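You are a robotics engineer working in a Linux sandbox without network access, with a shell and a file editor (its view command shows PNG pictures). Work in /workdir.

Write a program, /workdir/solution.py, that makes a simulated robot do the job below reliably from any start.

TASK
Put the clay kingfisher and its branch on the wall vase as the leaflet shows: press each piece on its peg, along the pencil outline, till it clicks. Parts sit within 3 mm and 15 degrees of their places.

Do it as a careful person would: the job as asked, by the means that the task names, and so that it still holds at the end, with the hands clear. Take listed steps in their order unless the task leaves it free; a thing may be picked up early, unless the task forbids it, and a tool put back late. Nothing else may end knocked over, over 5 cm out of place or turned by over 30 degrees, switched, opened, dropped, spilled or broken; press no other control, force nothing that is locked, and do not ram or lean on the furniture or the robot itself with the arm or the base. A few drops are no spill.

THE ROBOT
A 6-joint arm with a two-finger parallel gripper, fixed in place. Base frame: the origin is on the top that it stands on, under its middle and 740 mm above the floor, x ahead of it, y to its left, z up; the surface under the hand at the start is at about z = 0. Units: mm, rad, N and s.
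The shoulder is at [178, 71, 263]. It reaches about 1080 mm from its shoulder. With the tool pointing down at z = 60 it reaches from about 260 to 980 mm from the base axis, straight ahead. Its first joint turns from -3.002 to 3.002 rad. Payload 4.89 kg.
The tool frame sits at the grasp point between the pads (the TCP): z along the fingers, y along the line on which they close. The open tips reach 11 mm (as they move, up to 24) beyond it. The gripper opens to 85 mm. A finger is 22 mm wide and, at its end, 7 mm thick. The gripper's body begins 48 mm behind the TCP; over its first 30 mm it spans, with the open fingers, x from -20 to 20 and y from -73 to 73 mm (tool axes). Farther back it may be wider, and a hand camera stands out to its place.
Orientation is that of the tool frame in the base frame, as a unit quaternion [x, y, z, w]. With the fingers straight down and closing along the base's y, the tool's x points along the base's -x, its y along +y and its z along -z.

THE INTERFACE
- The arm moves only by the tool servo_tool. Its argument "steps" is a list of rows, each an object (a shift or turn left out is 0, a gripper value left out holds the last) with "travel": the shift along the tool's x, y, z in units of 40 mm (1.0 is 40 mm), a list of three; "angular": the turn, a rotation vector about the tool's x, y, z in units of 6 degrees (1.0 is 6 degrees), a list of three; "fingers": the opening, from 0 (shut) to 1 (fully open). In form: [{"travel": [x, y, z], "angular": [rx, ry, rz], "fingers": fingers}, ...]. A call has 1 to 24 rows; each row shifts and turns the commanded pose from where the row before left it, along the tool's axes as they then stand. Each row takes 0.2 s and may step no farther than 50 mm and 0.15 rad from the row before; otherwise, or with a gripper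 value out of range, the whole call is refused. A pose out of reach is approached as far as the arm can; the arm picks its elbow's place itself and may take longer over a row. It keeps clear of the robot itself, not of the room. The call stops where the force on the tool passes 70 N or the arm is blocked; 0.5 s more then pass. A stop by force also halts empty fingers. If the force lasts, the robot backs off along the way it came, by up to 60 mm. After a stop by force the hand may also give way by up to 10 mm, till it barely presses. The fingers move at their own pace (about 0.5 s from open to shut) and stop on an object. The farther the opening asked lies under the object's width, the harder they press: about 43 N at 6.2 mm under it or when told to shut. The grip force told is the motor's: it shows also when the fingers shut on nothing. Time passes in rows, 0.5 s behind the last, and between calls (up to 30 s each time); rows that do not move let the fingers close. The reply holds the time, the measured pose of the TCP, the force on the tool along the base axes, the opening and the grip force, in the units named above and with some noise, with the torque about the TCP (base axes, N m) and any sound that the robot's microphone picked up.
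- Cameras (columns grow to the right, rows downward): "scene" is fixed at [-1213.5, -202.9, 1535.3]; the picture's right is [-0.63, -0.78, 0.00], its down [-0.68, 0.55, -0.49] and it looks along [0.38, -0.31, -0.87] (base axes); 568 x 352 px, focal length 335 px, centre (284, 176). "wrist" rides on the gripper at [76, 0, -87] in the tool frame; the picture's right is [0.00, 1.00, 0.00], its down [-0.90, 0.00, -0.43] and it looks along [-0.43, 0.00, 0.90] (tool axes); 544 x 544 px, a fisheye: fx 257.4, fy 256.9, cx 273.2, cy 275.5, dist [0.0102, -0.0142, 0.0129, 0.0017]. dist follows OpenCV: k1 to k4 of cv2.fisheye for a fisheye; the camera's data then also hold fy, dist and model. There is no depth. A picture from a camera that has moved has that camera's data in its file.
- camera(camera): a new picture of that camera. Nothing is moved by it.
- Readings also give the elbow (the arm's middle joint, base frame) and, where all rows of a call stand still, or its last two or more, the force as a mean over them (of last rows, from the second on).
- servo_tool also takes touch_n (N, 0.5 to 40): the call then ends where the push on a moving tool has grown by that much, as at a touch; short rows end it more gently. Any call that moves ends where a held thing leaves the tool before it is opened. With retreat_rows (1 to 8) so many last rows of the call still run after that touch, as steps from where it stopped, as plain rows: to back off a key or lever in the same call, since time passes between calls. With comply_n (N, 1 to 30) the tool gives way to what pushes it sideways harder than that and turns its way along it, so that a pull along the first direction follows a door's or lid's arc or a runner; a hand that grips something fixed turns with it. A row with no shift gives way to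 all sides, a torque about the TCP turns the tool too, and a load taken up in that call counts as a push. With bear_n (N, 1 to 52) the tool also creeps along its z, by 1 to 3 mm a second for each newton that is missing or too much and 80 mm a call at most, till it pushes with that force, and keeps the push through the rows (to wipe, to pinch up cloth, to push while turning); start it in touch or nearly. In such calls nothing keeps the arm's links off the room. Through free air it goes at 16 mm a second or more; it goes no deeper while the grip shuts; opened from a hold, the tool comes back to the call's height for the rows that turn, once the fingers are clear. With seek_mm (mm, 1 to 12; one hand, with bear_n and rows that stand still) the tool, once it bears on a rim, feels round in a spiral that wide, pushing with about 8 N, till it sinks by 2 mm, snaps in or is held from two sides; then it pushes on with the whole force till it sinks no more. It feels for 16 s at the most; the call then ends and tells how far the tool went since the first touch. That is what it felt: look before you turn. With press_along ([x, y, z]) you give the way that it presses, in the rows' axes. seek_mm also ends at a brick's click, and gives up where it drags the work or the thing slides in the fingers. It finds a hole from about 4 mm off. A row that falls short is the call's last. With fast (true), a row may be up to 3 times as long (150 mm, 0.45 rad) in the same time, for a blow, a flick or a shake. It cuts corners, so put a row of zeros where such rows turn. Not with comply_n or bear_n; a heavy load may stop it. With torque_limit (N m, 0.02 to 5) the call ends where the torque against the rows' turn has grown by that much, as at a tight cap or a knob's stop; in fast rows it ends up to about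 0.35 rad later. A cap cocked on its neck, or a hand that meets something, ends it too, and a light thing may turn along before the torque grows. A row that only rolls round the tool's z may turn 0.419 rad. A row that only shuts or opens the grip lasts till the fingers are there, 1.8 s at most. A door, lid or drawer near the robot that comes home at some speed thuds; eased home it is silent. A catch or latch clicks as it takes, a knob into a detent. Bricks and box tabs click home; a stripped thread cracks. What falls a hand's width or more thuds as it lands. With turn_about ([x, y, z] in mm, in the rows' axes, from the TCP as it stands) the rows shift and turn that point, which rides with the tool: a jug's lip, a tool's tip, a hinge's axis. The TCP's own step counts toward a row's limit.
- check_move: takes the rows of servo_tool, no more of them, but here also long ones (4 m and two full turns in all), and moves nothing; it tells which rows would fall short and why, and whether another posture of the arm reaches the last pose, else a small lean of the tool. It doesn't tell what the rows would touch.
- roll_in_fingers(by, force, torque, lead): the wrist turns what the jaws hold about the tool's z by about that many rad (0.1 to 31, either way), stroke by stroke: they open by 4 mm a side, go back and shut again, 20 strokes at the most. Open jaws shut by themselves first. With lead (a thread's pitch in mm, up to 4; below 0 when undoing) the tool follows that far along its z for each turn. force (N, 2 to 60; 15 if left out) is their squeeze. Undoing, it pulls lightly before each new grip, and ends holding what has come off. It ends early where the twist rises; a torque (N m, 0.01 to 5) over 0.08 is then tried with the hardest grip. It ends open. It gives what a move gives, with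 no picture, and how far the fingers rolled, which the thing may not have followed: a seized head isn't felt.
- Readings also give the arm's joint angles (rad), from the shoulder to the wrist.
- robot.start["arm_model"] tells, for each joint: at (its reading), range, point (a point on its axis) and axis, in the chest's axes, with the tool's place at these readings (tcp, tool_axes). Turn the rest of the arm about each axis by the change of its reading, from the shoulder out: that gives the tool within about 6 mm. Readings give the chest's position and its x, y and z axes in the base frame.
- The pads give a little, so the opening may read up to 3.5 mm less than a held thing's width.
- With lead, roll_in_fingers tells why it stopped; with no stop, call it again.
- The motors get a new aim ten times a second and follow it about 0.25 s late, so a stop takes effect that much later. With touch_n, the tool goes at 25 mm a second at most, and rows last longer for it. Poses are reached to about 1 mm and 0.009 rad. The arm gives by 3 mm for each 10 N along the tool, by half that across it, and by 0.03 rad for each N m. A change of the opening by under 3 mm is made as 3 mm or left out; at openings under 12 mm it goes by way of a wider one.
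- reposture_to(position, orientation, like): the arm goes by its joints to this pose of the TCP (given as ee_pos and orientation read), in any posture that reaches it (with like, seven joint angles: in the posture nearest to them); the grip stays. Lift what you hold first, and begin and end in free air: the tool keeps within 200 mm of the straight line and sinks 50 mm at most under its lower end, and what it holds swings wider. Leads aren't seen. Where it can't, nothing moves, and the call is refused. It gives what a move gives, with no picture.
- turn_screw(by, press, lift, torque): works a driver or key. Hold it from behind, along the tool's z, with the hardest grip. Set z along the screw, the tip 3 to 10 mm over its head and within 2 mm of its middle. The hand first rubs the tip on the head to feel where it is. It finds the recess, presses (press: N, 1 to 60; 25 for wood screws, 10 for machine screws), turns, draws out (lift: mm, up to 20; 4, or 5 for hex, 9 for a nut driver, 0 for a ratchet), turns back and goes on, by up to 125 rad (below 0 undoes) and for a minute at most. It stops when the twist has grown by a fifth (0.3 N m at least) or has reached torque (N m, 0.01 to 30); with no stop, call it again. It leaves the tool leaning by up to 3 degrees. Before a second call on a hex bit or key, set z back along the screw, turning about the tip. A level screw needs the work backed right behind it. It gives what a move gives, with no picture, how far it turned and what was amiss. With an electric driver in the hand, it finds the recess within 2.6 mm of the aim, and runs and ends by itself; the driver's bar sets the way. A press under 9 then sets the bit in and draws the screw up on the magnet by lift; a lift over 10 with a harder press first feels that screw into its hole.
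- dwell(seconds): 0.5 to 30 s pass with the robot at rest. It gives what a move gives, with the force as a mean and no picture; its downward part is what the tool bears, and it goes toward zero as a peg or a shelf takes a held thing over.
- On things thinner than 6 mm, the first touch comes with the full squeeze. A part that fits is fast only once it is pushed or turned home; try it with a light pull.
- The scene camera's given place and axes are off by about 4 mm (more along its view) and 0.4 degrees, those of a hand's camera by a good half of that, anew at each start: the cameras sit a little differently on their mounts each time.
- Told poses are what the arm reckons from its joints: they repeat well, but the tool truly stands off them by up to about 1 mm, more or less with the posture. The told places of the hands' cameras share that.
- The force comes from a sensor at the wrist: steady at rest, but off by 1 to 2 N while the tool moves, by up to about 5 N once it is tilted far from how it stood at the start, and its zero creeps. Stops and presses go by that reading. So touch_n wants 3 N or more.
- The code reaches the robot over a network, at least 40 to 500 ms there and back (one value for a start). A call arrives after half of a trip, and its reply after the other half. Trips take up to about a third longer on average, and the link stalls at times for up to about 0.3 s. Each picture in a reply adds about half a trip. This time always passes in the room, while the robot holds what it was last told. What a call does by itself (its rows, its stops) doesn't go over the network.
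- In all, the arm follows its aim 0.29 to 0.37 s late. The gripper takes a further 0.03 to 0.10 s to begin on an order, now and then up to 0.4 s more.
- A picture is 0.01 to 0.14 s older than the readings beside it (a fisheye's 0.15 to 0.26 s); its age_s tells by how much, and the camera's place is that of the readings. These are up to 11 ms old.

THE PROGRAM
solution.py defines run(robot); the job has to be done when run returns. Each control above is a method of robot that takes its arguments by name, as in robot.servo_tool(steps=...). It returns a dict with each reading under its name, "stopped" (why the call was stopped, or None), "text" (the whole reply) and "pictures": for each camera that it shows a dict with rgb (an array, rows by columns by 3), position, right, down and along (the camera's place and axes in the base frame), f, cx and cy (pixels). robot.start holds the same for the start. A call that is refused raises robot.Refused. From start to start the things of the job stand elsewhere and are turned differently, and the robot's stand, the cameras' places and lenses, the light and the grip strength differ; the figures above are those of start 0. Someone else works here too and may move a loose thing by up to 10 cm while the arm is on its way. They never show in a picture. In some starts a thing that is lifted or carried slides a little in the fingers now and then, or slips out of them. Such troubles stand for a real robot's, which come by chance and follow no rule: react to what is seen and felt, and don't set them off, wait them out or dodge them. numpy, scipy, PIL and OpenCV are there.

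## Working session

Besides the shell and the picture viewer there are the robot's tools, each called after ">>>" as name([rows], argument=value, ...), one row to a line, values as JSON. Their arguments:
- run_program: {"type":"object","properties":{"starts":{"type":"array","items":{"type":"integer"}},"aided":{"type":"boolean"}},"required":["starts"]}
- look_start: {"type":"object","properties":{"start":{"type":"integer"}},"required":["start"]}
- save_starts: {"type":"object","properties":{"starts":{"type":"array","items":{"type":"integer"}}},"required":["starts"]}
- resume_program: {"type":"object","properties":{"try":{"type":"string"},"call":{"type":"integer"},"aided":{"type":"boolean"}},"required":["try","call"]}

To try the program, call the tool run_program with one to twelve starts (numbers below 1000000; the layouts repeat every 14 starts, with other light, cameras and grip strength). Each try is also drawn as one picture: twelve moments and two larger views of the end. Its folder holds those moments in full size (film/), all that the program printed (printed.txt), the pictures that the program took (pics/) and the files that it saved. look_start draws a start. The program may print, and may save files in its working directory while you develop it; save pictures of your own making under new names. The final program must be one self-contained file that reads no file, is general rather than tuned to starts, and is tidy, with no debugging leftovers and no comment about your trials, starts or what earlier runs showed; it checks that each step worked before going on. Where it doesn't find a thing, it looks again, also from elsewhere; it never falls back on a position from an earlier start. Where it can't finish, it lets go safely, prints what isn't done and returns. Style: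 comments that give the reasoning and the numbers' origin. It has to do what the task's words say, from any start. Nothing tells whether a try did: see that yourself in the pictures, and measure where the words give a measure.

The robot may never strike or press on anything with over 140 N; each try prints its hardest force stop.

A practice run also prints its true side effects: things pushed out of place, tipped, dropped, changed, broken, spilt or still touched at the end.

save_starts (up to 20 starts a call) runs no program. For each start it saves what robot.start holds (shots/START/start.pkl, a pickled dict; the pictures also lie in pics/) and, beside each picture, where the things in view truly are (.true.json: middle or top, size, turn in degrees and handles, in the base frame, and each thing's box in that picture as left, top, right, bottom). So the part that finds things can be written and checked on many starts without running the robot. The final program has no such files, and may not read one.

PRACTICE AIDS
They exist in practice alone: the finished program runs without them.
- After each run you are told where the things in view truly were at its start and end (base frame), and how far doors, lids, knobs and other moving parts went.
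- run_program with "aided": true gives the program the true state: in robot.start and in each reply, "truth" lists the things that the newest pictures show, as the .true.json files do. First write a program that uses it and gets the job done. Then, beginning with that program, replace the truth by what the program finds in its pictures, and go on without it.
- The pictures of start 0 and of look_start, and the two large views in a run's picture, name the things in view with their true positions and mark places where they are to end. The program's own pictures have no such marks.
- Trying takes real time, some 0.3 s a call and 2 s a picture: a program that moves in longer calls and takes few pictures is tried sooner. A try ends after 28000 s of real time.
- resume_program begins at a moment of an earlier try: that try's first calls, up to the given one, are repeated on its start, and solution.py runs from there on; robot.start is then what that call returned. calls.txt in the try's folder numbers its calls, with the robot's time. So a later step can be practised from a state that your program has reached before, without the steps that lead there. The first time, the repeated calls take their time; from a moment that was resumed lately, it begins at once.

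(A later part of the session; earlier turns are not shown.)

View /tmp/a.png

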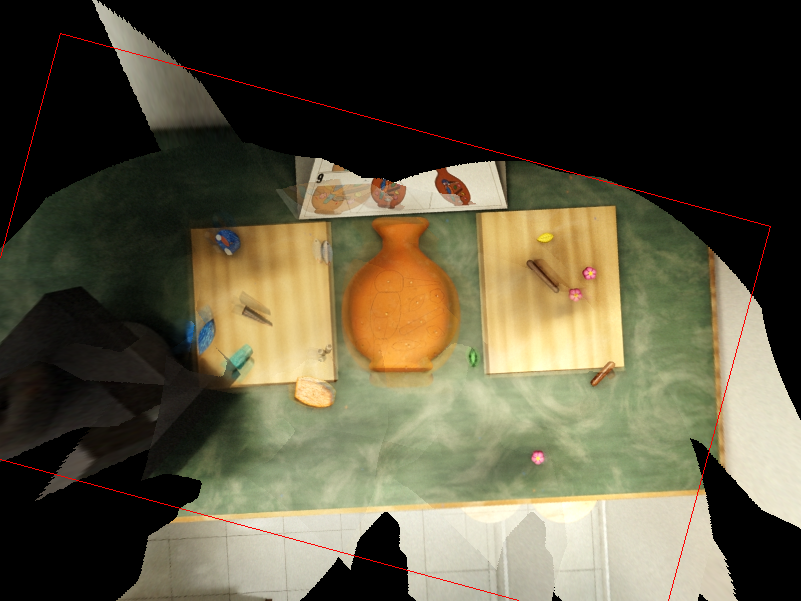

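```bash
cd /workdir && wc -l src/*.py && cat src/60_bench.py
```

```text
  224 src/10_kit.py
  286 src/20_arm.py
  238 src/30_camera.py
   76 src/40_edges.py
  138 src/50_pieces.py
  181 src/60_bench.py
  204 src/70_look.py
  154 src/80_grips.py
  328 src/90_job.py
 1829 total
# ---------------------------------------------------------------- the bench

def rectangle(left, right, front, back):
    return np.array([(left, front), (right, front), (right, back), (left, back)], float)


def rectangle_round(points):
    return cv2.boxPoints(cv2.minAreaRect(points[:, :2].astype(np.float32)))


ROBOT_PLATE = rectangle(-200, 152, -218, 137)  # the arm's own mounting plate, 93 mm high
BOARD = rectangle(-135, 135, -160, 160)
LEAFLET = rectangle(-210, 210, 0, 195)  # its frame is at the middle of its lower edge
LEAFLET_HEIGHT, LEAFLET_SLOPE = 265.0, 1.7


def mosaic(pictures, grid):
    """The pictures blended on a level grid, the nearest weighing most, and which cells show."""
    weights = [(p.at(grid, p.unhidden(6)) > 0.99) / norm(grid - p.pose[:3, 3]) ** 4 for p in pictures]
    total = sum(weights)
    blend = sum(w[..., None] * p.at(grid) for w, p in zip(weights, pictures))
    return blend / (total[..., None] + 1e-20), total > 0


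class Bench:
    """What is known to stand on the bench."""

    def __init__(self, pieces):
        self.pieces = pieces
        self.vase = self.leaflet = self.top = None
        self.boards = []

    def seated(self):
        return [piece for piece in self.pieces if piece.seated]

    def place_vase(self, vase):
        self.vase = vase
        for piece in self.seated():
            piece.pose = vase @ piece.seat

    def has_peg_for(self, piece):
        return all(other.seated for other in self.pieces if other.name == piece.carrier)

    def on_its_peg(self, piece):
        """Within 7 mm, its least half width, a piece can lie flat only with the peg in its hole."""
        off = inverse(self.vase @ piece.seat) @ piece.pose
        turn = np.arccos(np.cos(piece.symmetry * yaw_of(off))) / piece.symmetry
        return (norm(off[:2, 3]) < 7 and abs(off[2, 3]) < 3 and tilt_of(off) < 0.01
                and turn < max(0.1, 1.7 / piece.radius))

    def map(self, pictures):
        """Find the boards, the leaflet and the bench's own edges in pictures from above."""
        half, spacing = np.array([800, 600]), 4.0
        grid = level_grid(self.vase, *half, spacing, BOARD_HEIGHT / 2)
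        rgb, seen = mosaic(pictures, grid)
        # Round the vase, the less red half of all that shows is the green bench top.
        near = shades(rgb)[seen & (norm(grid - self.vase[:3, 3]) < 450)]
        top_shade = np.median(near[near[:, 0] < np.median(near[:, 0])], 0)
        red, green, bright = np.moveaxis(shades(rgb) - top_shade, -1, 0)
        wood = ramp(red, 0.05, 0.14) * ramp(green, -0.1, -0.02)
        pale = ramp(red - green + bright, 0.2, 0.35)
        bare = 2 * (1 - np.maximum(wood, pale)) * ramp(green, -0.18, -0.1) - 1

        def cells(T, outline):
            local = apply(inverse(self.vase) @ T, at_height(outline, 0))[:, :2]
            return grown(filled(seen.shape, (local + half) / spacing), 3)

        unknown = seen & ~cells(self.vase, VASE_OUTLINE)
        slab = np.vstack([at_height(BOARD, 0), at_height(BOARD, BOARD_HEIGHT)])
        self.boards = []
        for _ in range(2):
            board, match = match_outline(grid, unknown * 2 * wood - seen, unknown * bare,
                                         BOARD, around(180)[:90])
            if match > 0.35:  # a board gets 0.6 to 0.8
                flat = (0, 0, FIXED, FIXED, FIXED, 0)
                self.boards.append(fit_edges(pictures, slab, board, (8, 5, 3), flat, 150)[0])
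                unknown &= ~cells(board, BOARD)
        patches, _ = ndimage.label(grown(grown(seen & ((bare > 0) | ~unknown), -3), 3))
        top = grid[patches == np.bincount(patches[patches > 0]).argmax()]
        unknown &= cells(np.eye(4), rectangle_round(top))
        self.leaflet, _ = match_outline(grid, unknown * -bare, unknown * bare,
                                        LEAFLET * [1, 0.6], np.radians(range(-12, 13)))
        # The leaflet hides the back of the bench, but it stands on it.
        self.top = rectangle_round(np.vstack([top, apply(self.leaflet, at_height(LEAFLET, 0))]))

    def fixtures(self):
        """The relief of all but the pieces."""
        relief = Relief()

        def add(T, outline, height):
            relief.add(apply(T, at_height(outline, 0)), height)

        add(np.eye(4), ROBOT_PLATE, 95)
        if self.vase is None:
            return relief
        add(self.vase, VASE_OUTLINE, FACE)
        for board in self.boards:
            add(board, BOARD, BOARD_HEIGHT)
        # Till it is mapped, give a wide berth to the place beyond the vase's neck where it stands.
        mapped = self.leaflet is not None
        leaflet = self.leaflet if mapped else self.vase @ pose([0, 140, 0])
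        add(leaflet, LEAFLET * (1.02 if mapped else 1.3), lambda xy: np.minimum(
            LEAFLET_HEIGHT, 12 + LEAFLET_SLOPE * (xy - leaflet[:2, 3]) @ leaflet[:2, 1]))
        if mapped:  # the bench stands in a corner: walls rise at its back and at its far end
            for a, b in zip(self.top, np.roll(self.top, 1, 0)):
                out = unit((a + b) / 2 - self.top.mean(0))
                if (out @ self.vase[:2, :2]).max() > 0.7:
                    relief.add(np.array([a, b, b + 300 * out, a + 300 * out]), Relief.WALL)
        return relief

    def relief(self, without=None):
        """The relief of everything, the pegs too, but for one piece."""
        relief = self.fixtures()
        for piece in self.pieces:
            if self.vase is not None and self.has_peg_for(piece):
                peg = (self.vase @ piece.seat)[:3, 3]
                relief.add(peg + 2 * heading(around(8)), peg[2] + PEG)
            if piece.pose is not None and piece is not without:
                points = apply(piece.pose, piece.points)
                relief.add(points[hull_of(points[:, :2])], points[:, 2].max())
        return relief

    def inset(self, point):
        """How far a point lies inside the bench's edges."""
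        return cv2.pointPolygonTest(self.top, point[:2].tolist(), True)

    def ease(self, relief, piece, point):
        """How handy a piece would lie there: the mm of free ground round it, up to 40, less
        what tall things nearby, the bench's edge and the limits of the upright hand take off."""
        tall = np.clip(relief.under(point + 75 * heading(around(16))).max() - BOARD_HEIGHT, 0, 250)
        return (min(relief.level_round(point) - piece.radius, 40) - 0.5 * tall
                - max(0, 120 - self.inset(point)) - max(0, abs(norm(point[:2]) - 640) - 250))

    def beneath(self, point):
        """The known pieces that a thing at this point would lie on."""
        return [piece for piece in self.pieces if piece.pose is not None and piece.covers(point)]

    def leads(self, pictures, piece, ground):
        """Pictures and points of the ground where the piece might lie, the likeliest first."""
        found = []
        for picture in pictures:
            for promise, pixel in likely_pixels(picture, piece, self.pieces):
                ray = picture.rays(pixel)
                path = picture.pose[:3, 3] + np.arange(0, 600, 2.0)[:, None] * ray
                point = path[(path[:, 2] - ground.under(path) < THICK / 2).argmax()]
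                level = ground.under(point)
                if level in (0, BOARD_HEIGHT, FACE) and point[2] < level + THICK and self.inset(point) > 5:
                    # The vase's pegs and lines look promising too, and slanting views mislead.
                    weight = promise * ray[2] ** 4 * (0.3 if level == FACE else 1)
                    if self.beneath(point):
                        point, level = point + THICK * ray / ray[2], level + THICK
                    found.append((weight, picture, np.r_[point[:2], level]))
        return [lead[1:] for lead in sorted(found, key=lambda lead: -lead[0])]

    def credit(self, piece, point):
        """How far to believe a sighting there: on top of another piece, it is mostly a part of that."""
        others = self.beneath(point)
        lookalikes = [other.centre for other in others if other.colour == piece.colour]
        if any(norm((point - place)[:2]) < 15 for place in piece.refuted + lookalikes):
            return 0
        return 1 if not others else 0.6 if piece.tried else 0  # only what was carried can fall there

    def spot(self, pictures, wanted, least):
        """Give rough poses to those wanted pieces that show at least so plainly, the plainest first."""
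        ground, doubtful = self.fixtures(), []
        for piece in sorted(wanted, key=lambda p: -norm(TINTS[p.colour])):  # gaudy ones first
            leads = (lead for lead in self.leads(pictures, piece, ground) if self.credit(piece, lead[1]))
            for picture, point in islice(leads, 10):
                T, plain = spot_piece(picture, piece, point)
                doubtful.append((plain, piece, T))
                if plain * self.credit(piece, apply(T, piece.middle)) > 0.6:
                    piece.pose = T
                    break
        while doubtful:
            rated = [plain * self.credit(piece, apply(T, piece.middle)) for plain, piece, T in doubtful]
            _, piece, T = doubtful[np.argmax(rated)]
            if piece.pose is None and max(rated) > least:
                piece.pose = T
            doubtful = [sighting for sighting in doubtful if sighting[1] is not piece]
```

```bash
cd /workdir && cat src/80_grips.py
```

```text
# ---------------------------------------------------------------- ways to hold and to lay down

PAD = 11.0  # half a finger's width
PITCHES = np.radians([0, 4, -4, 15, -15, 30, -30, 45, -45, -55, 60, 70])  # beyond, the hand meets the bench
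OPENINGS = ((14, 3), (10, 2), (6, 1))  # mm wider than the piece, and mm kept free round the fingers


def backed(T, by):
    return T @ pose(-by * UP)


class Grip:
    """A way to hold a piece: jaws that close along `across`, their tips' middle at `tips`.

    Both are in the piece's frame. The hand is pitched about the jaws' line, and as it comes
    that line may be turned out of the piece's plane by `slack`, which the squeeze puts right.
    `tool` and `closed` are the tool's poses in the piece's frame before and after that.
    """

    def __init__(self, piece, across, tips, pitch=0.0, slack=(0, 0, 0)):
        closed = pose(tips, np.c_[np.cross(across, -UP), across, -UP]) @ pose(turn=[0, pitch, 0])
        coming = pose(tips, slack) @ shifted(closed, -tips)
        x, _, z = apply(inverse(coming), piece.skin).T
        inside = np.minimum(PAD - abs(x), -z)  # how far within the pads' rims
        between = inside >= min(0, inside.max())
        skin, inside = piece.skin[between], inside[between]
        y = (skin - tips) @ across
        self.width, self.hold = np.ptp(y), 1.0
        # A pad that touches with its rim alone, or up at the shoulder, squeezes the piece out;
        # a full hold is on 5 mm of wall and well inside the pad.
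        for side in (y.min(), y.max()):
            firm = (abs(y - side) < 0.35) & (inside > 1) & (skin[:, 2] < WALL)
            self.hold = min(self.hold, ramp(len(set(skin[firm, 2])), 0, 5)
                            * ramp(inside[firm].max(initial=0), -2, 5.5))
        tcp = pose([0, y.min() + self.width / 2, -tip_reach(self.width)])
        self.tool, self.closed = coming @ tcp, closed @ tcp

    def room(self, relief, T, spare, beside):
        """How far the hand could sink as it comes to a piece at T and closes."""
        T, hand = T @ self.tool, Hand(min(OPEN, self.width + spare))
        return min(Hand(self.width).room(relief, T),
                   *(hand.room(relief, backed(T, by), beside) for by in (0, 10, 25)))

    def opening(self, relief, T):
        """The widest opening at which the hand can get round a piece at T, or None."""
        if self.width < OPEN - 2 and all(in_reach(backed(T @ self.tool, by)) for by in (0, 25)):
            for spare, beside in OPENINGS:
                if self.room(relief, T, spare, beside) > 1:
                    return min(OPEN, self.width + spare)
        return None


@cache
def seating_grips(piece):
    """The upright grip that leaves the fingers room on the vase, with the camera to either side."""
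    return [Grip(piece, side * piece.across, piece.grip + 2 * UP) for side in (1, -1)]


def deepest_grips(piece, relief, across, pitch):
    """Grips at several places along the piece, each as deep as the ground lets it be, with costs."""
    up, along = piece.pose[2, :3], np.cross(across, -UP)
    lean = np.cross(up, across) * (up @ across)  # about the turn that would level the jaws' line
    pitch += np.arctan2(-up @ along, up @ UP)  # now counted from the piece's own upright
    slacks = (0, 0.5, 1) if norm(lean) > 0.08 else (0,)
    offsets = {side * by for by in (0, 5, 8, 12, 18, 26) for side in (1, -1) if by < piece.radius + 6}
    for offset, slack in product(offsets, slacks):
        tips, slack = piece.middle + offset * along - 5 * up, slack * unit(lean) * min(norm(lean), 0.35)
        deep = Grip(piece, across, tips, pitch, slack)
        if in_reach(piece.pose @ deep.tool):
            for spare, beside in OPENINGS[1:]:
                rise = max(0, 1.3 - deep.room(relief, piece.pose, spare, beside))
                grip = Grip(piece, across, tips + rise * up, pitch, slack)
                if grip.hold > 0.35:
                    yield 3 * (1 - grip.hold) + abs(offset) / 40 + 2 * norm(slack) - spare / 10, grip


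def moving_grips(piece, relief):
    """The best grip for each line of the jaws and each pitch, with its cost."""
    lines = {round(360 * (spin / piece.symmetry + quarter / 4)) % 360
             for spin in range(piece.symmetry) for quarter in range(4)}
    for degrees, pitch in product(lines, PITCHES):
        across = apply(pose(turn=np.radians(degrees) * UP), piece.across)
        lean = abs(piece.pose[2, :3] @ across)
        if lean < 0.7:
            endwise = piece.symmetry == 1 and degrees % 180 > 0
            for cost, grip in sorted(deepest_grips(piece, relief, across, pitch), key=lambda pair: pair[0]):
                if grip.opening(relief, piece.pose):
                    yield cost + 0.5 * abs(pitch) + 2 * lean + endwise * grip.width / 30, grip
                    break


def releases(piece, held, width):
    """Ways to let go of a piece that is at `held` in the tool frame, as cost, pitch and TCP height.

    Seen along the jaws, a piece that is let go rolls on while its middle sinks. It should end
    face up, or else on a side, from where the next turn gets it there.
    """
    angles = around(180)
    down = np.c_[-np.sin(angles), 0 * angles, np.cos(angles)]  # in the tool frame, for each pitch
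    points, hand = apply(held, piece.points), Hand(width + 4)
    heights = ((points - apply(held, piece.middle)) @ down.T).max(0)

    def rest(i):
        while (lower := min((i, i - 1, i + 1), key=lambda j: heights[j % 180])) != i:
            i = lower
        return i % 180

    for pitch in np.radians(range(-56, 72, 2)):
        i = round(pitch / angles[1])
        end = rest(i)
        if rest(i - 5) == end == rest(i + 5):  # 10 degrees of error mustn't change the outcome
            lowest = (points @ down[i]).max()
            height = max(lowest, (hand.fingers @ down[i]).max() + 1.2, (hand.rest @ down[i]).max() + 4.2)
            fall = height - lowest + heights[i] - heights[end]
            facing = -down[end] @ held[:3, 2]
            yield 3 * (1 - facing) + fall / 5 + 0.3 * abs(pitch) + max(0, heights[end] - 13), pitch, height


def bearing_poses(piece, way):
    """Poses in which the shut fingertips bear on a piece that is to go that way, the best first.

    On its rear shoulder they can't slip off ahead of it; elsewhere they may fit better.
    """
    rear = 0.7 * ((apply(piece.pose, piece.points) - piece.centre) @ way).min() * way
    spots = sorted([rear, *9 * heading(around(8))], key=lambda spot: norm(spot - rear))
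    fingers = Hand(0).fingers
    for spot, lean, pitch, yaw in product(spots, (0, 0.5, -0.5), PITCHES[:9], around(12)):
        T = pointing_down((0, 0, 0), yaw, pitch) @ pose(turn=[lean, 0, 0])
        tips = apply(T, fingers)
        lowest = tips[tips[:, 2] < tips[:, 2].min() + 2].mean(0)
        yield shifted(T, piece.centre + THICK / 2 * UP + spot - lowest)


def drags(piece, relief, bench):
    """Shifts along the ground that make a piece handier, the best first, with poses to make them in."""
    hand, skin = Hand(0), apply(piece.pose, piece.skin)

    def merit(shift):
        swept = skin + np.linspace(0.2, 1, 5)[:, None, None] * shift
        rubbing = (relief.under(swept, 1) > swept[..., 2] + 1).mean(1).max()
        repeats = sum(norm(shift - earlier) < 0.6 * norm(shift) for earlier in piece.dragged)
        return (bench.ease(relief, piece, piece.centre + shift)
                - 300 * rubbing - 0.1 * norm(shift) - 15 * repeats)

    # A piece that catches on a peg takes the vase along, so on the vase it goes only a little way.
    lengths = (12,) if piece.centre[2] > FACE else (25, 50, 80)
    shifts = [length * way for way in heading(around(24)) for length in lengths]
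    for shift in sorted(shifts, key=merit, reverse=True)[:12]:
        for T in bearing_poses(piece, unit(shift)):
            way = (shifted(T, share * shift) for share in (0, 1, 0.5, 0.25, 0.75))
            if all(in_reach(at) and hand.room(relief, at) > -2 for at in way):
                yield shift, T
```

```bash
cd /workdir && cat src/90_job.py
```

```text
# ---------------------------------------------------------------- the job

class Job:
    """Handles the pieces, one after the other."""

    def __init__(self, robot):
        self.arm, self.bench = Arm(robot), Bench(make_pieces())
        self.eyes = Eyes(self.arm, self.bench)
        self.mishaps = (Trouble, robot.Refused, ValueError)  # the last: a fit with nothing to go on
        self.held = self.width = None  # the held piece's pose in the tool frame, and its width

    # ---- taking and laying down

    def holding(self):
        """No piece is thinner than 8 mm where it is held, and the pads give by 3.5 mm at most."""
        return self.held is not None and self.arm.gap > 4

    def check_hold(self):
        if not self.holding():
            raise Trouble("it slipped out of the fingers")

    def take(self, piece, grip):
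        """Pick the piece up; tells whether the arm could get to it with this grip."""
        arm, T = self.arm, piece.pose @ grip.tool
        opening = grip.opening(arm.relief, piece.pose)
        if opening is None or not arm.can_go(backed(T, 25), T):
            return False
        piece.tried.append(grip)
        arm.set_gap(opening)
        arm.travel(backed(T, 25))
        arm.settle(backed(T, 13))
        if not arm.move(T, step=4, touch_n=8) and norm(arm.pose[:3, 3] - T[:3, 3]) > 2:
            raise Trouble("the fingers met something")
        arm.settle(T, within=0.9)
        arm.set_gap(0)
        self.held, self.width = inverse(arm.pose) @ T @ inverse(grip.closed), grip.width
        self.held[1, 3] = inverse(grip.closed)[1, 3]  # the jaws centre it
        arm.load = apply(self.held, piece.points)
        if abs(arm.gap - grip.width + 1) > 4:
            self.let_go(piece, opening)
            raise Trouble("the jaws didn't close on it as they should")
        self.lift(piece)
        return True

    def lift(self, piece):
        """From the vase begin with a light pull, or a piece that is fast would take it along."""
        arm, start = self.arm, self.arm.pose
        if piece.centre[2] > FACE and not arm.move(raised(start, 8), step=1, touch_n=4):
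            arm.move(start, step=2)
            self.let_go(piece, self.width + 4)
            raise Trouble("it didn't come free")
        piece.pose = None
        if not arm.move(raised(start, 20), step=10):
            raise Trouble("it wasn't lifted")

    def look_in_hand(self, piece, picture):
        """Measure how the piece sits in the fingers; returns how many mm it is seen to have slid."""
        self.check_hold()
        arm, before, fits = self.arm, self.held, []
        for slide in (0, 5, -5, 10, -10):
            T, share = fit_edges([picture], piece.points, arm.pose @ shifted(before, [slide, 0, 0]),
                                 (5, 3, 2, 1.5, 1.2), (0.3, 0.3, 4, 2, 2, 1))
            held = inverse(arm.pose) @ T
            fits.append((share - 0.01 * norm((held - before)[:3, 3]), held))
        share, held = max(fits, key=lambda fit: fit[0])
        if share < 0.25:  # most pieces get 0.8, brown ones over terracotta half of that
            return 0.0
        self.held, arm.load = held, apply(held, piece.points)
        return max(norm((held - before)[:3, 3]), 20 * norm(turn_of(inverse(before) @ held)))

    def let_go(self, piece, opening):
        arm = self.arm
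        piece.pose = arm.pose @ self.held
        self.held, arm.load = None, np.zeros((0, 3))
        arm.set_gap(opening)
        arm.move(backed(arm.pose, 28), step=7)

    def free_places(self, piece):
        """Points of bare, level ground in easy reach, the roomiest and nearest to the vase first."""
        bench, relief = self.bench, self.arm.relief
        foot, rated, offered = apply(bench.vase, [0, -200, 0]), [], []
        for place in level_grid(bench.vase, 400, 300, 20).reshape(-1, 3) * [1, 1, 0]:
            ease = bench.ease(relief, piece, place)
            if ease > 10:
                rated.append((norm(place - foot) + 1.5 * abs(norm(place) - 600) - 12 * ease, place))
        for _, place in sorted(rated, key=lambda pair: pair[0]):
            if all(norm(place - other) > 70 for other in offered):
                offered.append(place)
                yield place + relief.under(place) * UP

    def lay_down(self, piece):
        """Put the held piece on bare ground, face up if the hand can turn that far."""
        arm = self.arm
        places, taken = list(islice(self.free_places(piece), 6)), []
        hand, middle = Hand(self.width + 8), apply(self.held, piece.middle)

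        def awkwardness(T):
            """The hand pitches best with its jaws square to the arm, and the next grip must be easy."""
            yaw = np.arctan2(T[1, 1], T[0, 1]) - np.arctan2(self.held[1, 1], self.held[1, 0])
            strain, _, _ = self.seating_options(piece, pose(T[:3, 3] * [1, 1, 0], yaw * UP))[0]
            return abs(T[:3, 1] @ unit(T[:3, 3])) + 0.1 * abs(posture_of(T)[5]) + 2 * max(0, strain - 2.2)

        for (_, pitch, height), place in product(sorted(releases(piece, self.held, self.width)), places):
            poses = [pointing_down(height * UP, yaw, pitch) for yaw in around(18)]
            poses = [shifted(T, place - apply(T, middle) * [1, 1, 0]) for T in poses]
            for T in sorted(filter(in_reach, poses), key=awkwardness):
                above = shifted(T, 16 * UP)
                if (tuple(place) not in taken and in_reach(backed(T, 28))
                        and hand.room(arm.relief, T) > -0.5 and arm.can_go(above, T, backed(T, 28))):
                    arm.travel(above)
                    arm.move(shifted(T, -0.5 * UP), step=4, touch_n=5)
                    self.check_hold()
                    if arm.pose[2, 3] < T[2, 3] + 8:
                        return self.let_go(piece, self.width + 10)
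                    taken.append(tuple(place))  # something has been put there meanwhile
        raise Trouble("there is no place to lay it down")

    def move_to_better_place(self, piece):
        """Lay a piece that leans, lies face down or is hard to reach where the next grip is easy."""
        arm, plans = self.arm, []
        for cost, grip in moving_grips(piece, arm.relief):
            release = min(releases(piece, inverse(grip.closed), grip.width), default=[np.inf])
            repeats = sum(norm(turn_of(inverse(grip.tool) @ other.tool)) < 0.2 for other in piece.tried)
            plans.append((cost + release[0] + 1.5 * repeats, grip))
        for cost, grip in sorted(plans, key=lambda plan: plan[0])[:30]:
            if cost < np.inf and self.take(piece, grip):
                self.look_in_hand(piece, self.eyes.picture())
                return self.lay_down(piece)
        self.drag_clear(piece)

    def drag_clear(self, piece):
        """Slide a piece that the jaws can't get round to a handier place, under the shut fingertips."""
        arm = self.arm
        if len(piece.dragged) == 4 or self.bench.on_its_peg(piece):
            raise DeadEnd("it can't be got clear")
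        arm.set_gap(0)
        for shift, T in islice(drags(piece, arm.relief, self.bench), 40):
            above = shifted(T, 14 * UP)
            if arm.can_go(above, T, shifted(T, shift)):
                piece.dragged.append(shift)
                arm.travel(above)
                arm.move(shifted(T, -9 * UP), step=2, touch_n=3)
                arm.move(shifted(arm.pose, shift), step=4, bear_n=7, press_along=(-T[2, :3]).tolist())
                arm.move(raised(arm.pose, 30), step=10)
                piece.pose = shifted(piece.pose, shift)
                return
        raise DeadEnd("the fingers can't get at it")

    # ---- seating

    def seating_options(self, piece, lying):
        """Ways to take a piece that lies so: the wrist's greatest roll, the piece's pose, the grip."""
        seat = self.bench.vase @ piece.seat
        poses = [lying @ pose(turn=spin * UP) for spin in around(piece.symmetry)]
        return sorted(((max(abs(posture_of(at @ grip.tool)[5]) for at in (T, seat)), T, grip)
                       for T, grip in product(poses, seating_grips(piece))), key=lambda option: option[0])

    def take_for_seat(self, piece):
        """Grip the piece as it is to go on the vase; tells whether that can be done as it lies."""
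        failed_twice = sum(grip in seating_grips(piece) for grip in piece.tried[-2:]) == 2
        # Among the lines and pieces on the vase, its ends and faces can't be told for sure.
        if tilt_of(piece.pose) < 0.01 and piece.centre[2] < FACE and not failed_twice:
            for strain, T, grip in self.seating_options(piece, piece.pose):
                piece.pose = T
                if strain < ROLL_LIMIT - 0.12 and self.take(piece, grip):
                    return True
        return False

    def over_seat(self, piece, height, aside=0.0):
        """The tool pose that holds the piece so high over its seat and so far off its neighbour."""
        return self.bench.vase @ shifted(piece.seat, aside * piece.aside + height * UP) @ inverse(self.held)

    def line_up(self, piece):
        """Stop 40 mm short of the seat, where one picture shows both the piece and its outline."""
        arm, bench = self.arm, self.bench
        for lost in (False, True):
            if lost:
                self.eyes.find_vase()
            arm.travel(self.over_seat(piece, 17 if piece.carrier else 29) @ pose([-40, 0, 0]), margin=8)
            picture = self.eyes.picture()
            if self.look_in_hand(piece, picture) > 3:
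                raise Trouble("it has slid in the fingers")
            if all(other.seated or other.carrier for other in bench.pieces):
                return None  # all lines are covered, so the peg may have to be felt for
            vase, agreeing = track_vase(picture, bench.vase, bench.pieces, 10, 3, apply(arm.pose, arm.load))
            if agreeing > 0.4:  # 0.85 if right and under 0.25 if wrong
                return bench.place_vase(vase)
        raise Trouble("its outline doesn't show")

    def set_on_peg(self, piece):
        """Lower the piece over its peg and press with 20 N, as much as the grip bears."""
        arm, snaps = self.arm, self.arm.snaps

        def on_peg():
            self.check_hold()
            return arm.snaps > snaps or arm.pose[2, 3] < self.over_seat(piece, PEG - 2)[2, 3]

        arm.move(self.over_seat(piece, 29), self.over_seat(piece, 15, 0.8), step=14)
        arm.settle(self.over_seat(piece, 14, 0.8), within=1.2)
        self.check_hold()
        if not arm.move(self.over_seat(piece, 7.5, 0.8), step=3, touch_n=6):
            raise Trouble("something is in its way")
        arm.settle(self.over_seat(piece, 7, 0.3), within=0.5)
        self.check_hold()
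        arm.move(self.over_seat(piece, 0, 0.3), step=1.5, touch_n=4)
        if not on_peg():
            arm.push(20, seek_mm=4)
        elif arm.snaps == snaps:
            arm.push(20)
        if arm.snaps == snaps:
            sunk, held = on_peg(), self.held
            # A piece that has slid by its own half width may have sunk beside the peg.
            if not sunk or self.look_in_hand(piece, self.eyes.picture()) > self.width / 2 - 2:
                raise Trouble("its hole didn't find the peg")
            self.held = held  # measured in free air, which is more exact
        self.let_go(piece, self.width + 4)
        dragged = (piece.pose - self.bench.vase @ piece.seat)[:3, 3] * [1, 1, 0]
        if norm(dragged) > 2:  # feeling for the peg has taken the vase along
            self.bench.place_vase(shifted(self.bench.vase, dragged))

    def press_home(self, piece):
        """Press on top with the shut fingertips, beside the piece's own peg if it has one."""
        arm, snaps, point = self.arm, self.arm.snaps, THICK * UP
        for other in self.bench.pieces:
            if other.carrier == piece.name:
                peg = other.seat[:3, 3] - piece.seat[:3, 3]
                point = peg + (THICK * UP if other.seated else 12.5 * unit(point - peg))
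        T = min((piece.pose @ grip.tool for grip in seating_grips(piece)),
                key=lambda T: abs(posture_of(T)[5] - 0.8 * posture_of(arm.pose)[5]))
        T = pointing_down(apply(piece.pose, point) + tip_reach(0) * UP, yaw_of(T))
        arm.set_gap(0)
        arm.travel(backed(T, 8), margin=6)
        arm.move(backed(T, -3), step=2, touch_n=4)
        for newtons in (36, 52, 52):  # push fits take up to 45 N
            if arm.snaps == snaps:
                arm.push(newtons)
        arm.move(backed(T, 25), step=8)

    def mount(self, piece):
        """One try to get the piece onto its peg, or at least into a pose from which it can be."""
        arm, bench = self.arm, self.bench
        self.eyes.locate(piece)
        arm.relief = bench.relief(without=piece)
        snaps = arm.snaps
        if bench.on_its_peg(piece):
            snaps = min(snaps, len(bench.seated()))  # it may have snapped during a mishap
            self.press_home(piece)
        if arm.snaps <= snaps:
            if not self.take_for_seat(piece):
                return self.move_to_better_place(piece)
            self.line_up(piece)
            self.set_on_peg(piece)
        if arm.snaps <= snaps:
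            self.press_home(piece)
        if arm.snaps <= snaps:
            raise Trouble("it didn't click")
        piece.seated = True
        return bench.place_vase(bench.vase)

    def recover(self, piece):
        """After a mishap, get the hand into free air and empty."""
        arm = self.arm
        arm.servo([{}] * 4)  # jaws that have lost their piece shut meanwhile
        if self.held is not None and not self.holding():
            piece.last_known, piece.pose = apply(arm.pose @ self.held, piece.middle), None
            self.held, arm.load = None, np.zeros((0, 3))
        arm.move(raised(arm.pose, 25), step=8)
        if self.holding():
            self.lay_down(piece)

    def keep_trying(self, piece):
        """Turning a piece over takes up to three of the tries."""
        step = self.mount
        for tries in range(1, 20):
            if piece.seated or (tries > 12 and step == self.mount):
                return
            try:
                step(piece)
                step = self.mount
            except self.mishaps as mishap:
                print(f"{piece.name}: {mishap}")
                if isinstance(mishap, DeadEnd):
                    return
                step = self.recover
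        raise Trouble(f"the {piece.name} can't be put down")

    def mend(self):
        """A piece was heard to come off. Press them all again; the one that shows least is gone."""
        arm, bench = self.arm, self.bench
        arm.relief = bench.relief()
        picture = self.eyes.look_at(apply(bench.vase, [0, -30, FACE]), 190) or self.eyes.picture()
        suspects = sorted(bench.seated(), key=lambda piece: presence(picture, piece, piece.pose))
        for piece in suspects[1:]:
            if arm.snaps < len(suspects):
                self.press_home(piece)
        suspects[0].seated = arm.snaps >= len(suspects)

    def do(self):
        """Go through the leaflet's order, and twice more for what has been left."""
        bench = self.bench
        self.eyes.get_bearings()
        for _ in range(3):
            for piece in bench.pieces:
                if bench.has_peg_for(piece):
                    self.keep_trying(piece)
            if self.arm.snaps < len(bench.seated()):
                self.mend()

    def withdraw(self):
        """Set down whatever is still held, and raise the open hand clear of the work."""
        arm = self.arm
        if self.holding():
            arm.move(shifted(arm.pose, -arm.pose[2, 3] * UP), step=5, touch_n=5)
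            arm.set_gap(self.width + 8)
        arm.move(raised(arm.pose, max(0, 200 - arm.pose[2, 3])))
        arm.set_gap(OPEN)


def run(robot):
    job = Job(robot)
    try:
        job.do()
    except job.mishaps as mishap:
        print(f"Giving up: {mishap}")
    finally:
        job.withdraw()
    missing = [piece.name for piece in job.bench.pieces if not piece.seated]
    print("Not on the vase: " + ", ".join(missing) if missing else "All pieces have clicked home.")
```

```bash
cd /workdir && cat src/20_arm.py
```

```text
# ---------------------------------------------------------------- the hand and the room

CAMERA = pose([76, 0, -87], [0, -0.445, 0])  # the hand camera's nominal place; it looks along z
OPEN = 85.0


def tip_reach(gap):
    """How far the fingertips stand beyond the TCP, as felt on the bench at these openings."""
    return np.interp(gap, [20, 30, 40, 55, 70, 85], [24.2, 23.5, 22.4, 20.0, 16.3, 11.2])


def box_points(low, high, spacing):
    """Points on the faces of a box."""
    axes = [np.linspace(a, b, int(np.ceil((b - a) / spacing)) + 1) for a, b in zip(low, high)]
    grid = np.stack(np.meshgrid(*axes), -1).reshape(-1, 3)
    return grid[(np.isclose(grid, low) | np.isclose(grid, high)).any(1)]


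@cache
def hand_boxes(gap):
    """The hand as boxes in the tool frame, the four boxes of the fingers first.

    The sizes are from the data sheet, side views and touches of the leaning hand on the bench.
    """
    y, tip = gap / 2, tip_reach(gap)
    waist, hips = min(73, y + 42), max(64, y + 31)
    one_side = [box_points([-11, y, tip - 16], [11, y + 7.5, tip], 3),
                box_points([-11, y, tip - 36], [11, y + 13, tip - 16], 5),
                box_points([-15, y - 2, tip - 58], [15, y + 30, tip - 36], 12)]
    return [box * [1, side, 1] for box in one_side for side in (1, -1)] + [
        box_points([-20, -waist, -70], [20, waist, tip - 58], 14),
        box_points([-20, -hips, -105], [20, hips, -70], 14),
        box_points([-52, -16, -130], [-30, 16, -85], 14),
        box_points([-38, -38, -190], [38, 38, -85], 16),
        apply(CAMERA, box_points([-16, -22, -35], [14, 22, 0], 12))]


def pointing_down(position, yaw, pitch=0.0):
    """A tool pose with the camera toward yaw; a positive pitch raises the camera."""
    x = heading(yaw)
    return pose(position, np.c_[x, np.cross(-UP, x), -UP]) @ pose(turn=[0, pitch, 0])


class Relief:
    """The heights of all that the hand must keep off, on a 1 mm grid over the arm's reach."""
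    CORNER, SHAPE = np.array([-200, -1300]), (2600, 1600)
    WALL = 2000

    def __init__(self):
        self.heights = np.zeros(self.SHAPE, np.float32)
        self.derived = {}

    def add(self, outline, height):
        """Raise the ground inside an outline; height is a number or a function of x, y."""
        cells = outline[:, :2] - self.CORNER
        low = np.clip(np.floor(cells.min(0)), 0, self.SHAPE[::-1]).astype(int)
        high = np.clip(np.ceil(cells.max(0)) + 1, 0, self.SHAPE[::-1]).astype(int)
        patch = self.heights[low[1]:high[1], low[0]:high[0]]
        if patch.size:
            inside = filled(patch.shape, cells - low)
            if callable(height):
                height = height(np.argwhere(inside)[:, ::-1] + low + self.CORNER)
            patch[inside] = np.maximum(patch[inside], height)
            self.derived = {}

    def read(self, image, points):
        cells = np.rint(points[..., :2] - self.CORNER).astype(int)
        cells = np.clip(cells, 0, np.array(self.SHAPE[::-1]) - 1)
        return image[cells[..., 1], cells[..., 0]]

    def under(self, points, within=0):
        """The greatest height within so many mm of each point."""
        if within not in self.derived:
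            self.derived[within] = cv2.dilate(self.heights, disc(within))
        return self.read(self.derived[within], points)

    def level_round(self, point):
        """How far the bare bench or board extends on all sides of a point."""
        if "level" not in self.derived:
            steps = cv2.morphologyEx(self.heights, cv2.MORPH_GRADIENT, np.ones((3, 3)))
            level = (steps == 0) & (self.heights <= BOARD_HEIGHT)
            self.derived["level"] = cv2.distanceTransform(level.astype(np.uint8), cv2.DIST_L2, 3)
        return self.read(self.derived["level"], point)

    def clearance(self, points, within=0):
        return (points[:, 2] - self.under(points, within)).min()


def disc(radius):
    return (norm(np.moveaxis(np.indices((2 * radius + 1,) * 2), 0, -1) - radius) < radius + 0.5).astype(np.uint8)


def filled(shape, polygon):
    mask = np.zeros(shape, np.uint8)
    cv2.fillPoly(mask, [np.rint(polygon * 16).astype(np.int32)], 1, shift=4)
    return mask > 0


# ---------------------------------------------------------------- the arm
# Link lengths as robot.start["arm_model"] gives them.

SHOULDER = np.array([60.0, 0.0, 263.0])  # on the first joint's axis
UPPER_ARM, FOREARM, WRIST_OFFSET, WRIST_LINK, TOOL_LENGTH = 425.0, 392.0, 134.0, 100.0, 242.0
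STRETCH = UPPER_ARM + FOREARM - 6  # keeps the elbow off its stop
GIVE = np.array([0.15, 0.15, 0.3])  # mm for each N along the tool's axes
STRIDE = 28.0  # for each row of a journey, slow enough for a force stop to be gentle
ROLL_LIMIT = 2.98  # the last joint ends at 3.05


def posture_of(T):
    """A tool pose as first joint, the forearm's end in the arm's plane, and three wrist angles."""
    x, _, z, tcp = T[:3].T
    wrist = tcp - TOOL_LENGTH * z - SHOULDER
    swing = np.arctan2(wrist[1], wrist[0]) - np.arcsin(min(1, WRIST_OFFSET / norm(wrist[:2])))
    out, side = heading(swing), heading(swing + np.pi / 2)
    link = unit(np.cross(z, side))
    end = wrist - WRIST_LINK * link
    return np.array([swing, end @ out, end[2], np.arctan2(link[2], link @ out),
                     np.arcsin(z @ side), np.arctan2(np.cross(x, link) @ z, -link @ x)])


def pose_of(posture):
    swing, reach, rise, pitch, lean, roll = posture
    out, side = heading(swing), heading(swing + np.pi / 2)
    link = np.cos(pitch) * out + np.sin(pitch) * UP
    z = np.cos(lean) * np.cross(side, link) + np.sin(lean) * side
    x = -np.cos(roll) * link - np.sin(roll) * np.cross(z, link)
    wrist = SHOULDER + reach * out + rise * UP + WRIST_OFFSET * side + WRIST_LINK * link
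    return pose(wrist + TOOL_LENGTH * z, np.c_[x, np.cross(z, x), z])


def in_reach(T):
    """Within the joints' ranges, and well away from the shoulder's and wrist's dead points."""
    _, reach, rise, pitch, lean, roll = posture_of(T)
    return (reach > 120 and np.hypot(reach, rise) < STRETCH and abs(pitch) < 1.4
            and abs(lean) < 1.15 and abs(roll) < ROLL_LIMIT)


def raised(T, by):
    """The pose so much higher, drawn in where the arm would be overstretched there."""
    posture = posture_of(T) + [0, 0, by, 0, 0, 0]
    posture[1] = min(posture[1], np.sqrt((STRETCH + 3) ** 2 - posture[2] ** 2))
    return pose_of(posture)


def link_points(T):
    """Points round and under the wrist and the forearm, whose housings stand out by up to 62 mm."""
    swing, reach, rise = posture_of(T)[:3]
    out, side = heading(swing), heading(swing + np.pi / 2)
    span = np.hypot(reach, rise)
    slope = np.arctan2(rise, reach) + np.arccos(np.clip(
        (span ** 2 + UPPER_ARM ** 2 - FOREARM ** 2) / (2 * span * UPPER_ARM), -1, 1))
    elbow = SHOULDER + UPPER_ARM * (np.cos(slope) * out + np.sin(slope) * UP)
    end = SHOULDER + reach * out + rise * UP
    knots = [elbow, end, end + WRIST_OFFSET * side, apply(T, [0, 0, -TOOL_LENGTH])]
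    axis = np.vstack([np.linspace(a, b, 6) for a, b in zip(knots, knots[1:])])
    bowl = np.vstack([heading(around(12)), unit(heading(around(8)) - UP), -UP])
    return (axis[:, None] + 62 * bowl).reshape(-1, 3)


class Hand:
    """The hand at one opening and the points of what it holds, for judging room."""

    def __init__(self, gap, *load):
        boxes = hand_boxes(round(gap))
        self.fingers, self.rest = np.vstack([*boxes[:4], *load]), np.vstack(boxes[4:])

    def room(self, relief, T, beside=1):
        """How far the hand could sink. All but the fingers keep 7 mm spare beside and 3 mm below."""
        return min(relief.clearance(apply(T, self.fingers), beside),
                   relief.clearance(np.vstack([apply(T, self.rest), link_points(T)]), 7) - 3)


class Arm:
    """Moves the tool by absolute poses and keeps the last readings."""

    def __init__(self, robot):
        self.robot = robot
        self.relief = Relief()
        self.load = np.zeros((0, 3))  # points of what is held, in the tool frame
        self.snaps = 0  # how many pieces are home, by ear
        self.note(robot.start)

    def note(self, reply):
        self.reply = reply
        self.pose = pose(reply["ee_pos"], Rotation.from_quat(reply["orientation"]).as_matrix())
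        self.gap, self.force = reply["finger_gap"], np.array(reply["wrist_force"])
        self.listen(reply)

    def listen(self, reply):
        """A piece snaps as it goes home, and pops if it comes off again."""
        for line in reply["text"].splitlines():
            if line.startswith("heard"):
                self.snaps += line.count("snap") + line.count("click") - line.count("pop")
        return reply

    def servo(self, rows, **options):
        """One call; tells whether it ran to its end."""
        self.note(self.robot.servo_tool(steps=rows, **options))
        return not self.reply["stopped"] and "out of reach" not in self.reply["text"]

    def rows_through(self, poses, step, turn=0.13):
        """Rows that lead in straight lines through these poses."""
        rows, here = [], self.pose
        for there in poses:
            shift, spin = there[:3, 3] - here[:3, 3], turn_of(inverse(here) @ there)
            count = int(max(1, np.ceil(norm(shift) / step), np.ceil(norm(spin) / turn)))
            for i in range(count):
                axes = (here @ pose(turn=spin * i / count))[:3, :3]
                rows.append({"travel": (shift @ axes / count / 40).tolist(),
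                             "angular": (np.degrees(spin) / count / 6).tolist()})
            here = there
        return rows

    def move(self, *poses, step=34.0, **options):
        """Go through the poses; two still rows at the end let the arm and the picture settle."""
        rows = self.rows_through(poses, step) + [{}, {}]
        size = int(np.ceil(len(rows) / np.ceil(len(rows) / 24)))
        return all(self.servo(rows[i:i + size], **options) for i in range(0, len(rows), size))

    def settle(self, T, within=0.6):
        """Each move ends some 0.4 mm off at random, so try a few times for a close one."""
        for _ in range(4):
            if norm(self.pose[:3, 3] - T[:3, 3]) < within or not self.move(T, step=5):
                break

    def set_gap(self, gap):
        self.servo([{"fingers": float(np.clip(gap / OPEN, 0, 1))}, {}])

    def push(self, newtons, **options):
        """Bear down along the tool, then take the load off again, so that nothing springs later."""
        self.servo([{}] * 6, bear_n=newtons, **options)
        for _ in range(3):
            if norm(self.force) > 4:
                give = self.force @ self.pose[:3, :3] * GIVE * 0.85
                self.servo([{"travel": (give / 40 / 3).tolist()}] * 3 + [{}])

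    def lifted_way(self, knots, margin):
        """Poses along blended postures, which keeps the joints in range, each raised over what
        stands there, and the way's length; that is endless if a wall is in between."""
        way = [self.pose]
        for a, b in zip(knots, knots[1:]):
            levers = [max(a[1], b[1]) + 200, 1, 1, 350, 350, 320]
            count = int(np.ceil(norm((b - a) * levers) / STRIDE))
            way += [pose_of(a + (b - a) * (i + 1) / count) for i in range(count)]
        hand = Hand(self.gap, self.load)
        lift = np.array([max(0, margin - hand.room(self.relief, T, 20)) for T in way])
        if lift.max() > 400:
            return None, np.inf
        # Rise early and sink late, with no dip in between.
        lift = ndimage.maximum_filter1d(lift, 3)
        lift = np.minimum(np.maximum.accumulate(lift), np.maximum.accumulate(lift[::-1])[::-1])
        return [raised(T, by) for T, by in zip(way, lift)], STRIDE * len(way) + 2 * lift.max()

    def way_to(self, goal, margin=18.0):
        """Poses that lead to a point over the goal, straight or with the arm drawn in, or None.

        Close to its base the hand has no room to turn, so for a turn it first draws out to
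        where the forearm ends 300 mm away.
        """
        start, end = posture_of(self.pose), posture_of(goal)
        nearest, ways = 300 * (abs(end - start)[3:].max() > 0.5), []
        for farthest in (np.inf, 500, 300):
            between = np.array([start, end])
            between[:, 1] = np.clip(between[:, 1], nearest, farthest)
            ways.append(self.lifted_way([start, *between, end], margin))
        return min(ways, key=lambda way: way[1])[0]

    def can_go(self, goal, *then):
        """Whether there is a way on which the arm also keeps clear of the robot itself."""
        way = self.way_to(goal)
        if way is None:
            return False
        way = [way[i] for i in np.unique(np.linspace(0, len(way) - 1, 16).astype(int))]
        rows = self.rows_through(way + [goal, *then], step=np.inf, turn=np.inf)
        return "fall short" not in self.listen(self.robot.check_move(steps=rows))["text"]

    def travel(self, goal, margin=18.0):
        way = self.way_to(goal, margin)
        if way is None:
            raise Trouble("there is no free way for the arm")
        if not self.move(*way, goal):
            self.relief.add(self.pose[:3, 3] + 40 * heading(around(12)), self.pose[2, 3])  # keep off here
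            raise Trouble(f"the arm didn't arrive ({self.reply['stopped'] or 'out of reach'})")
```

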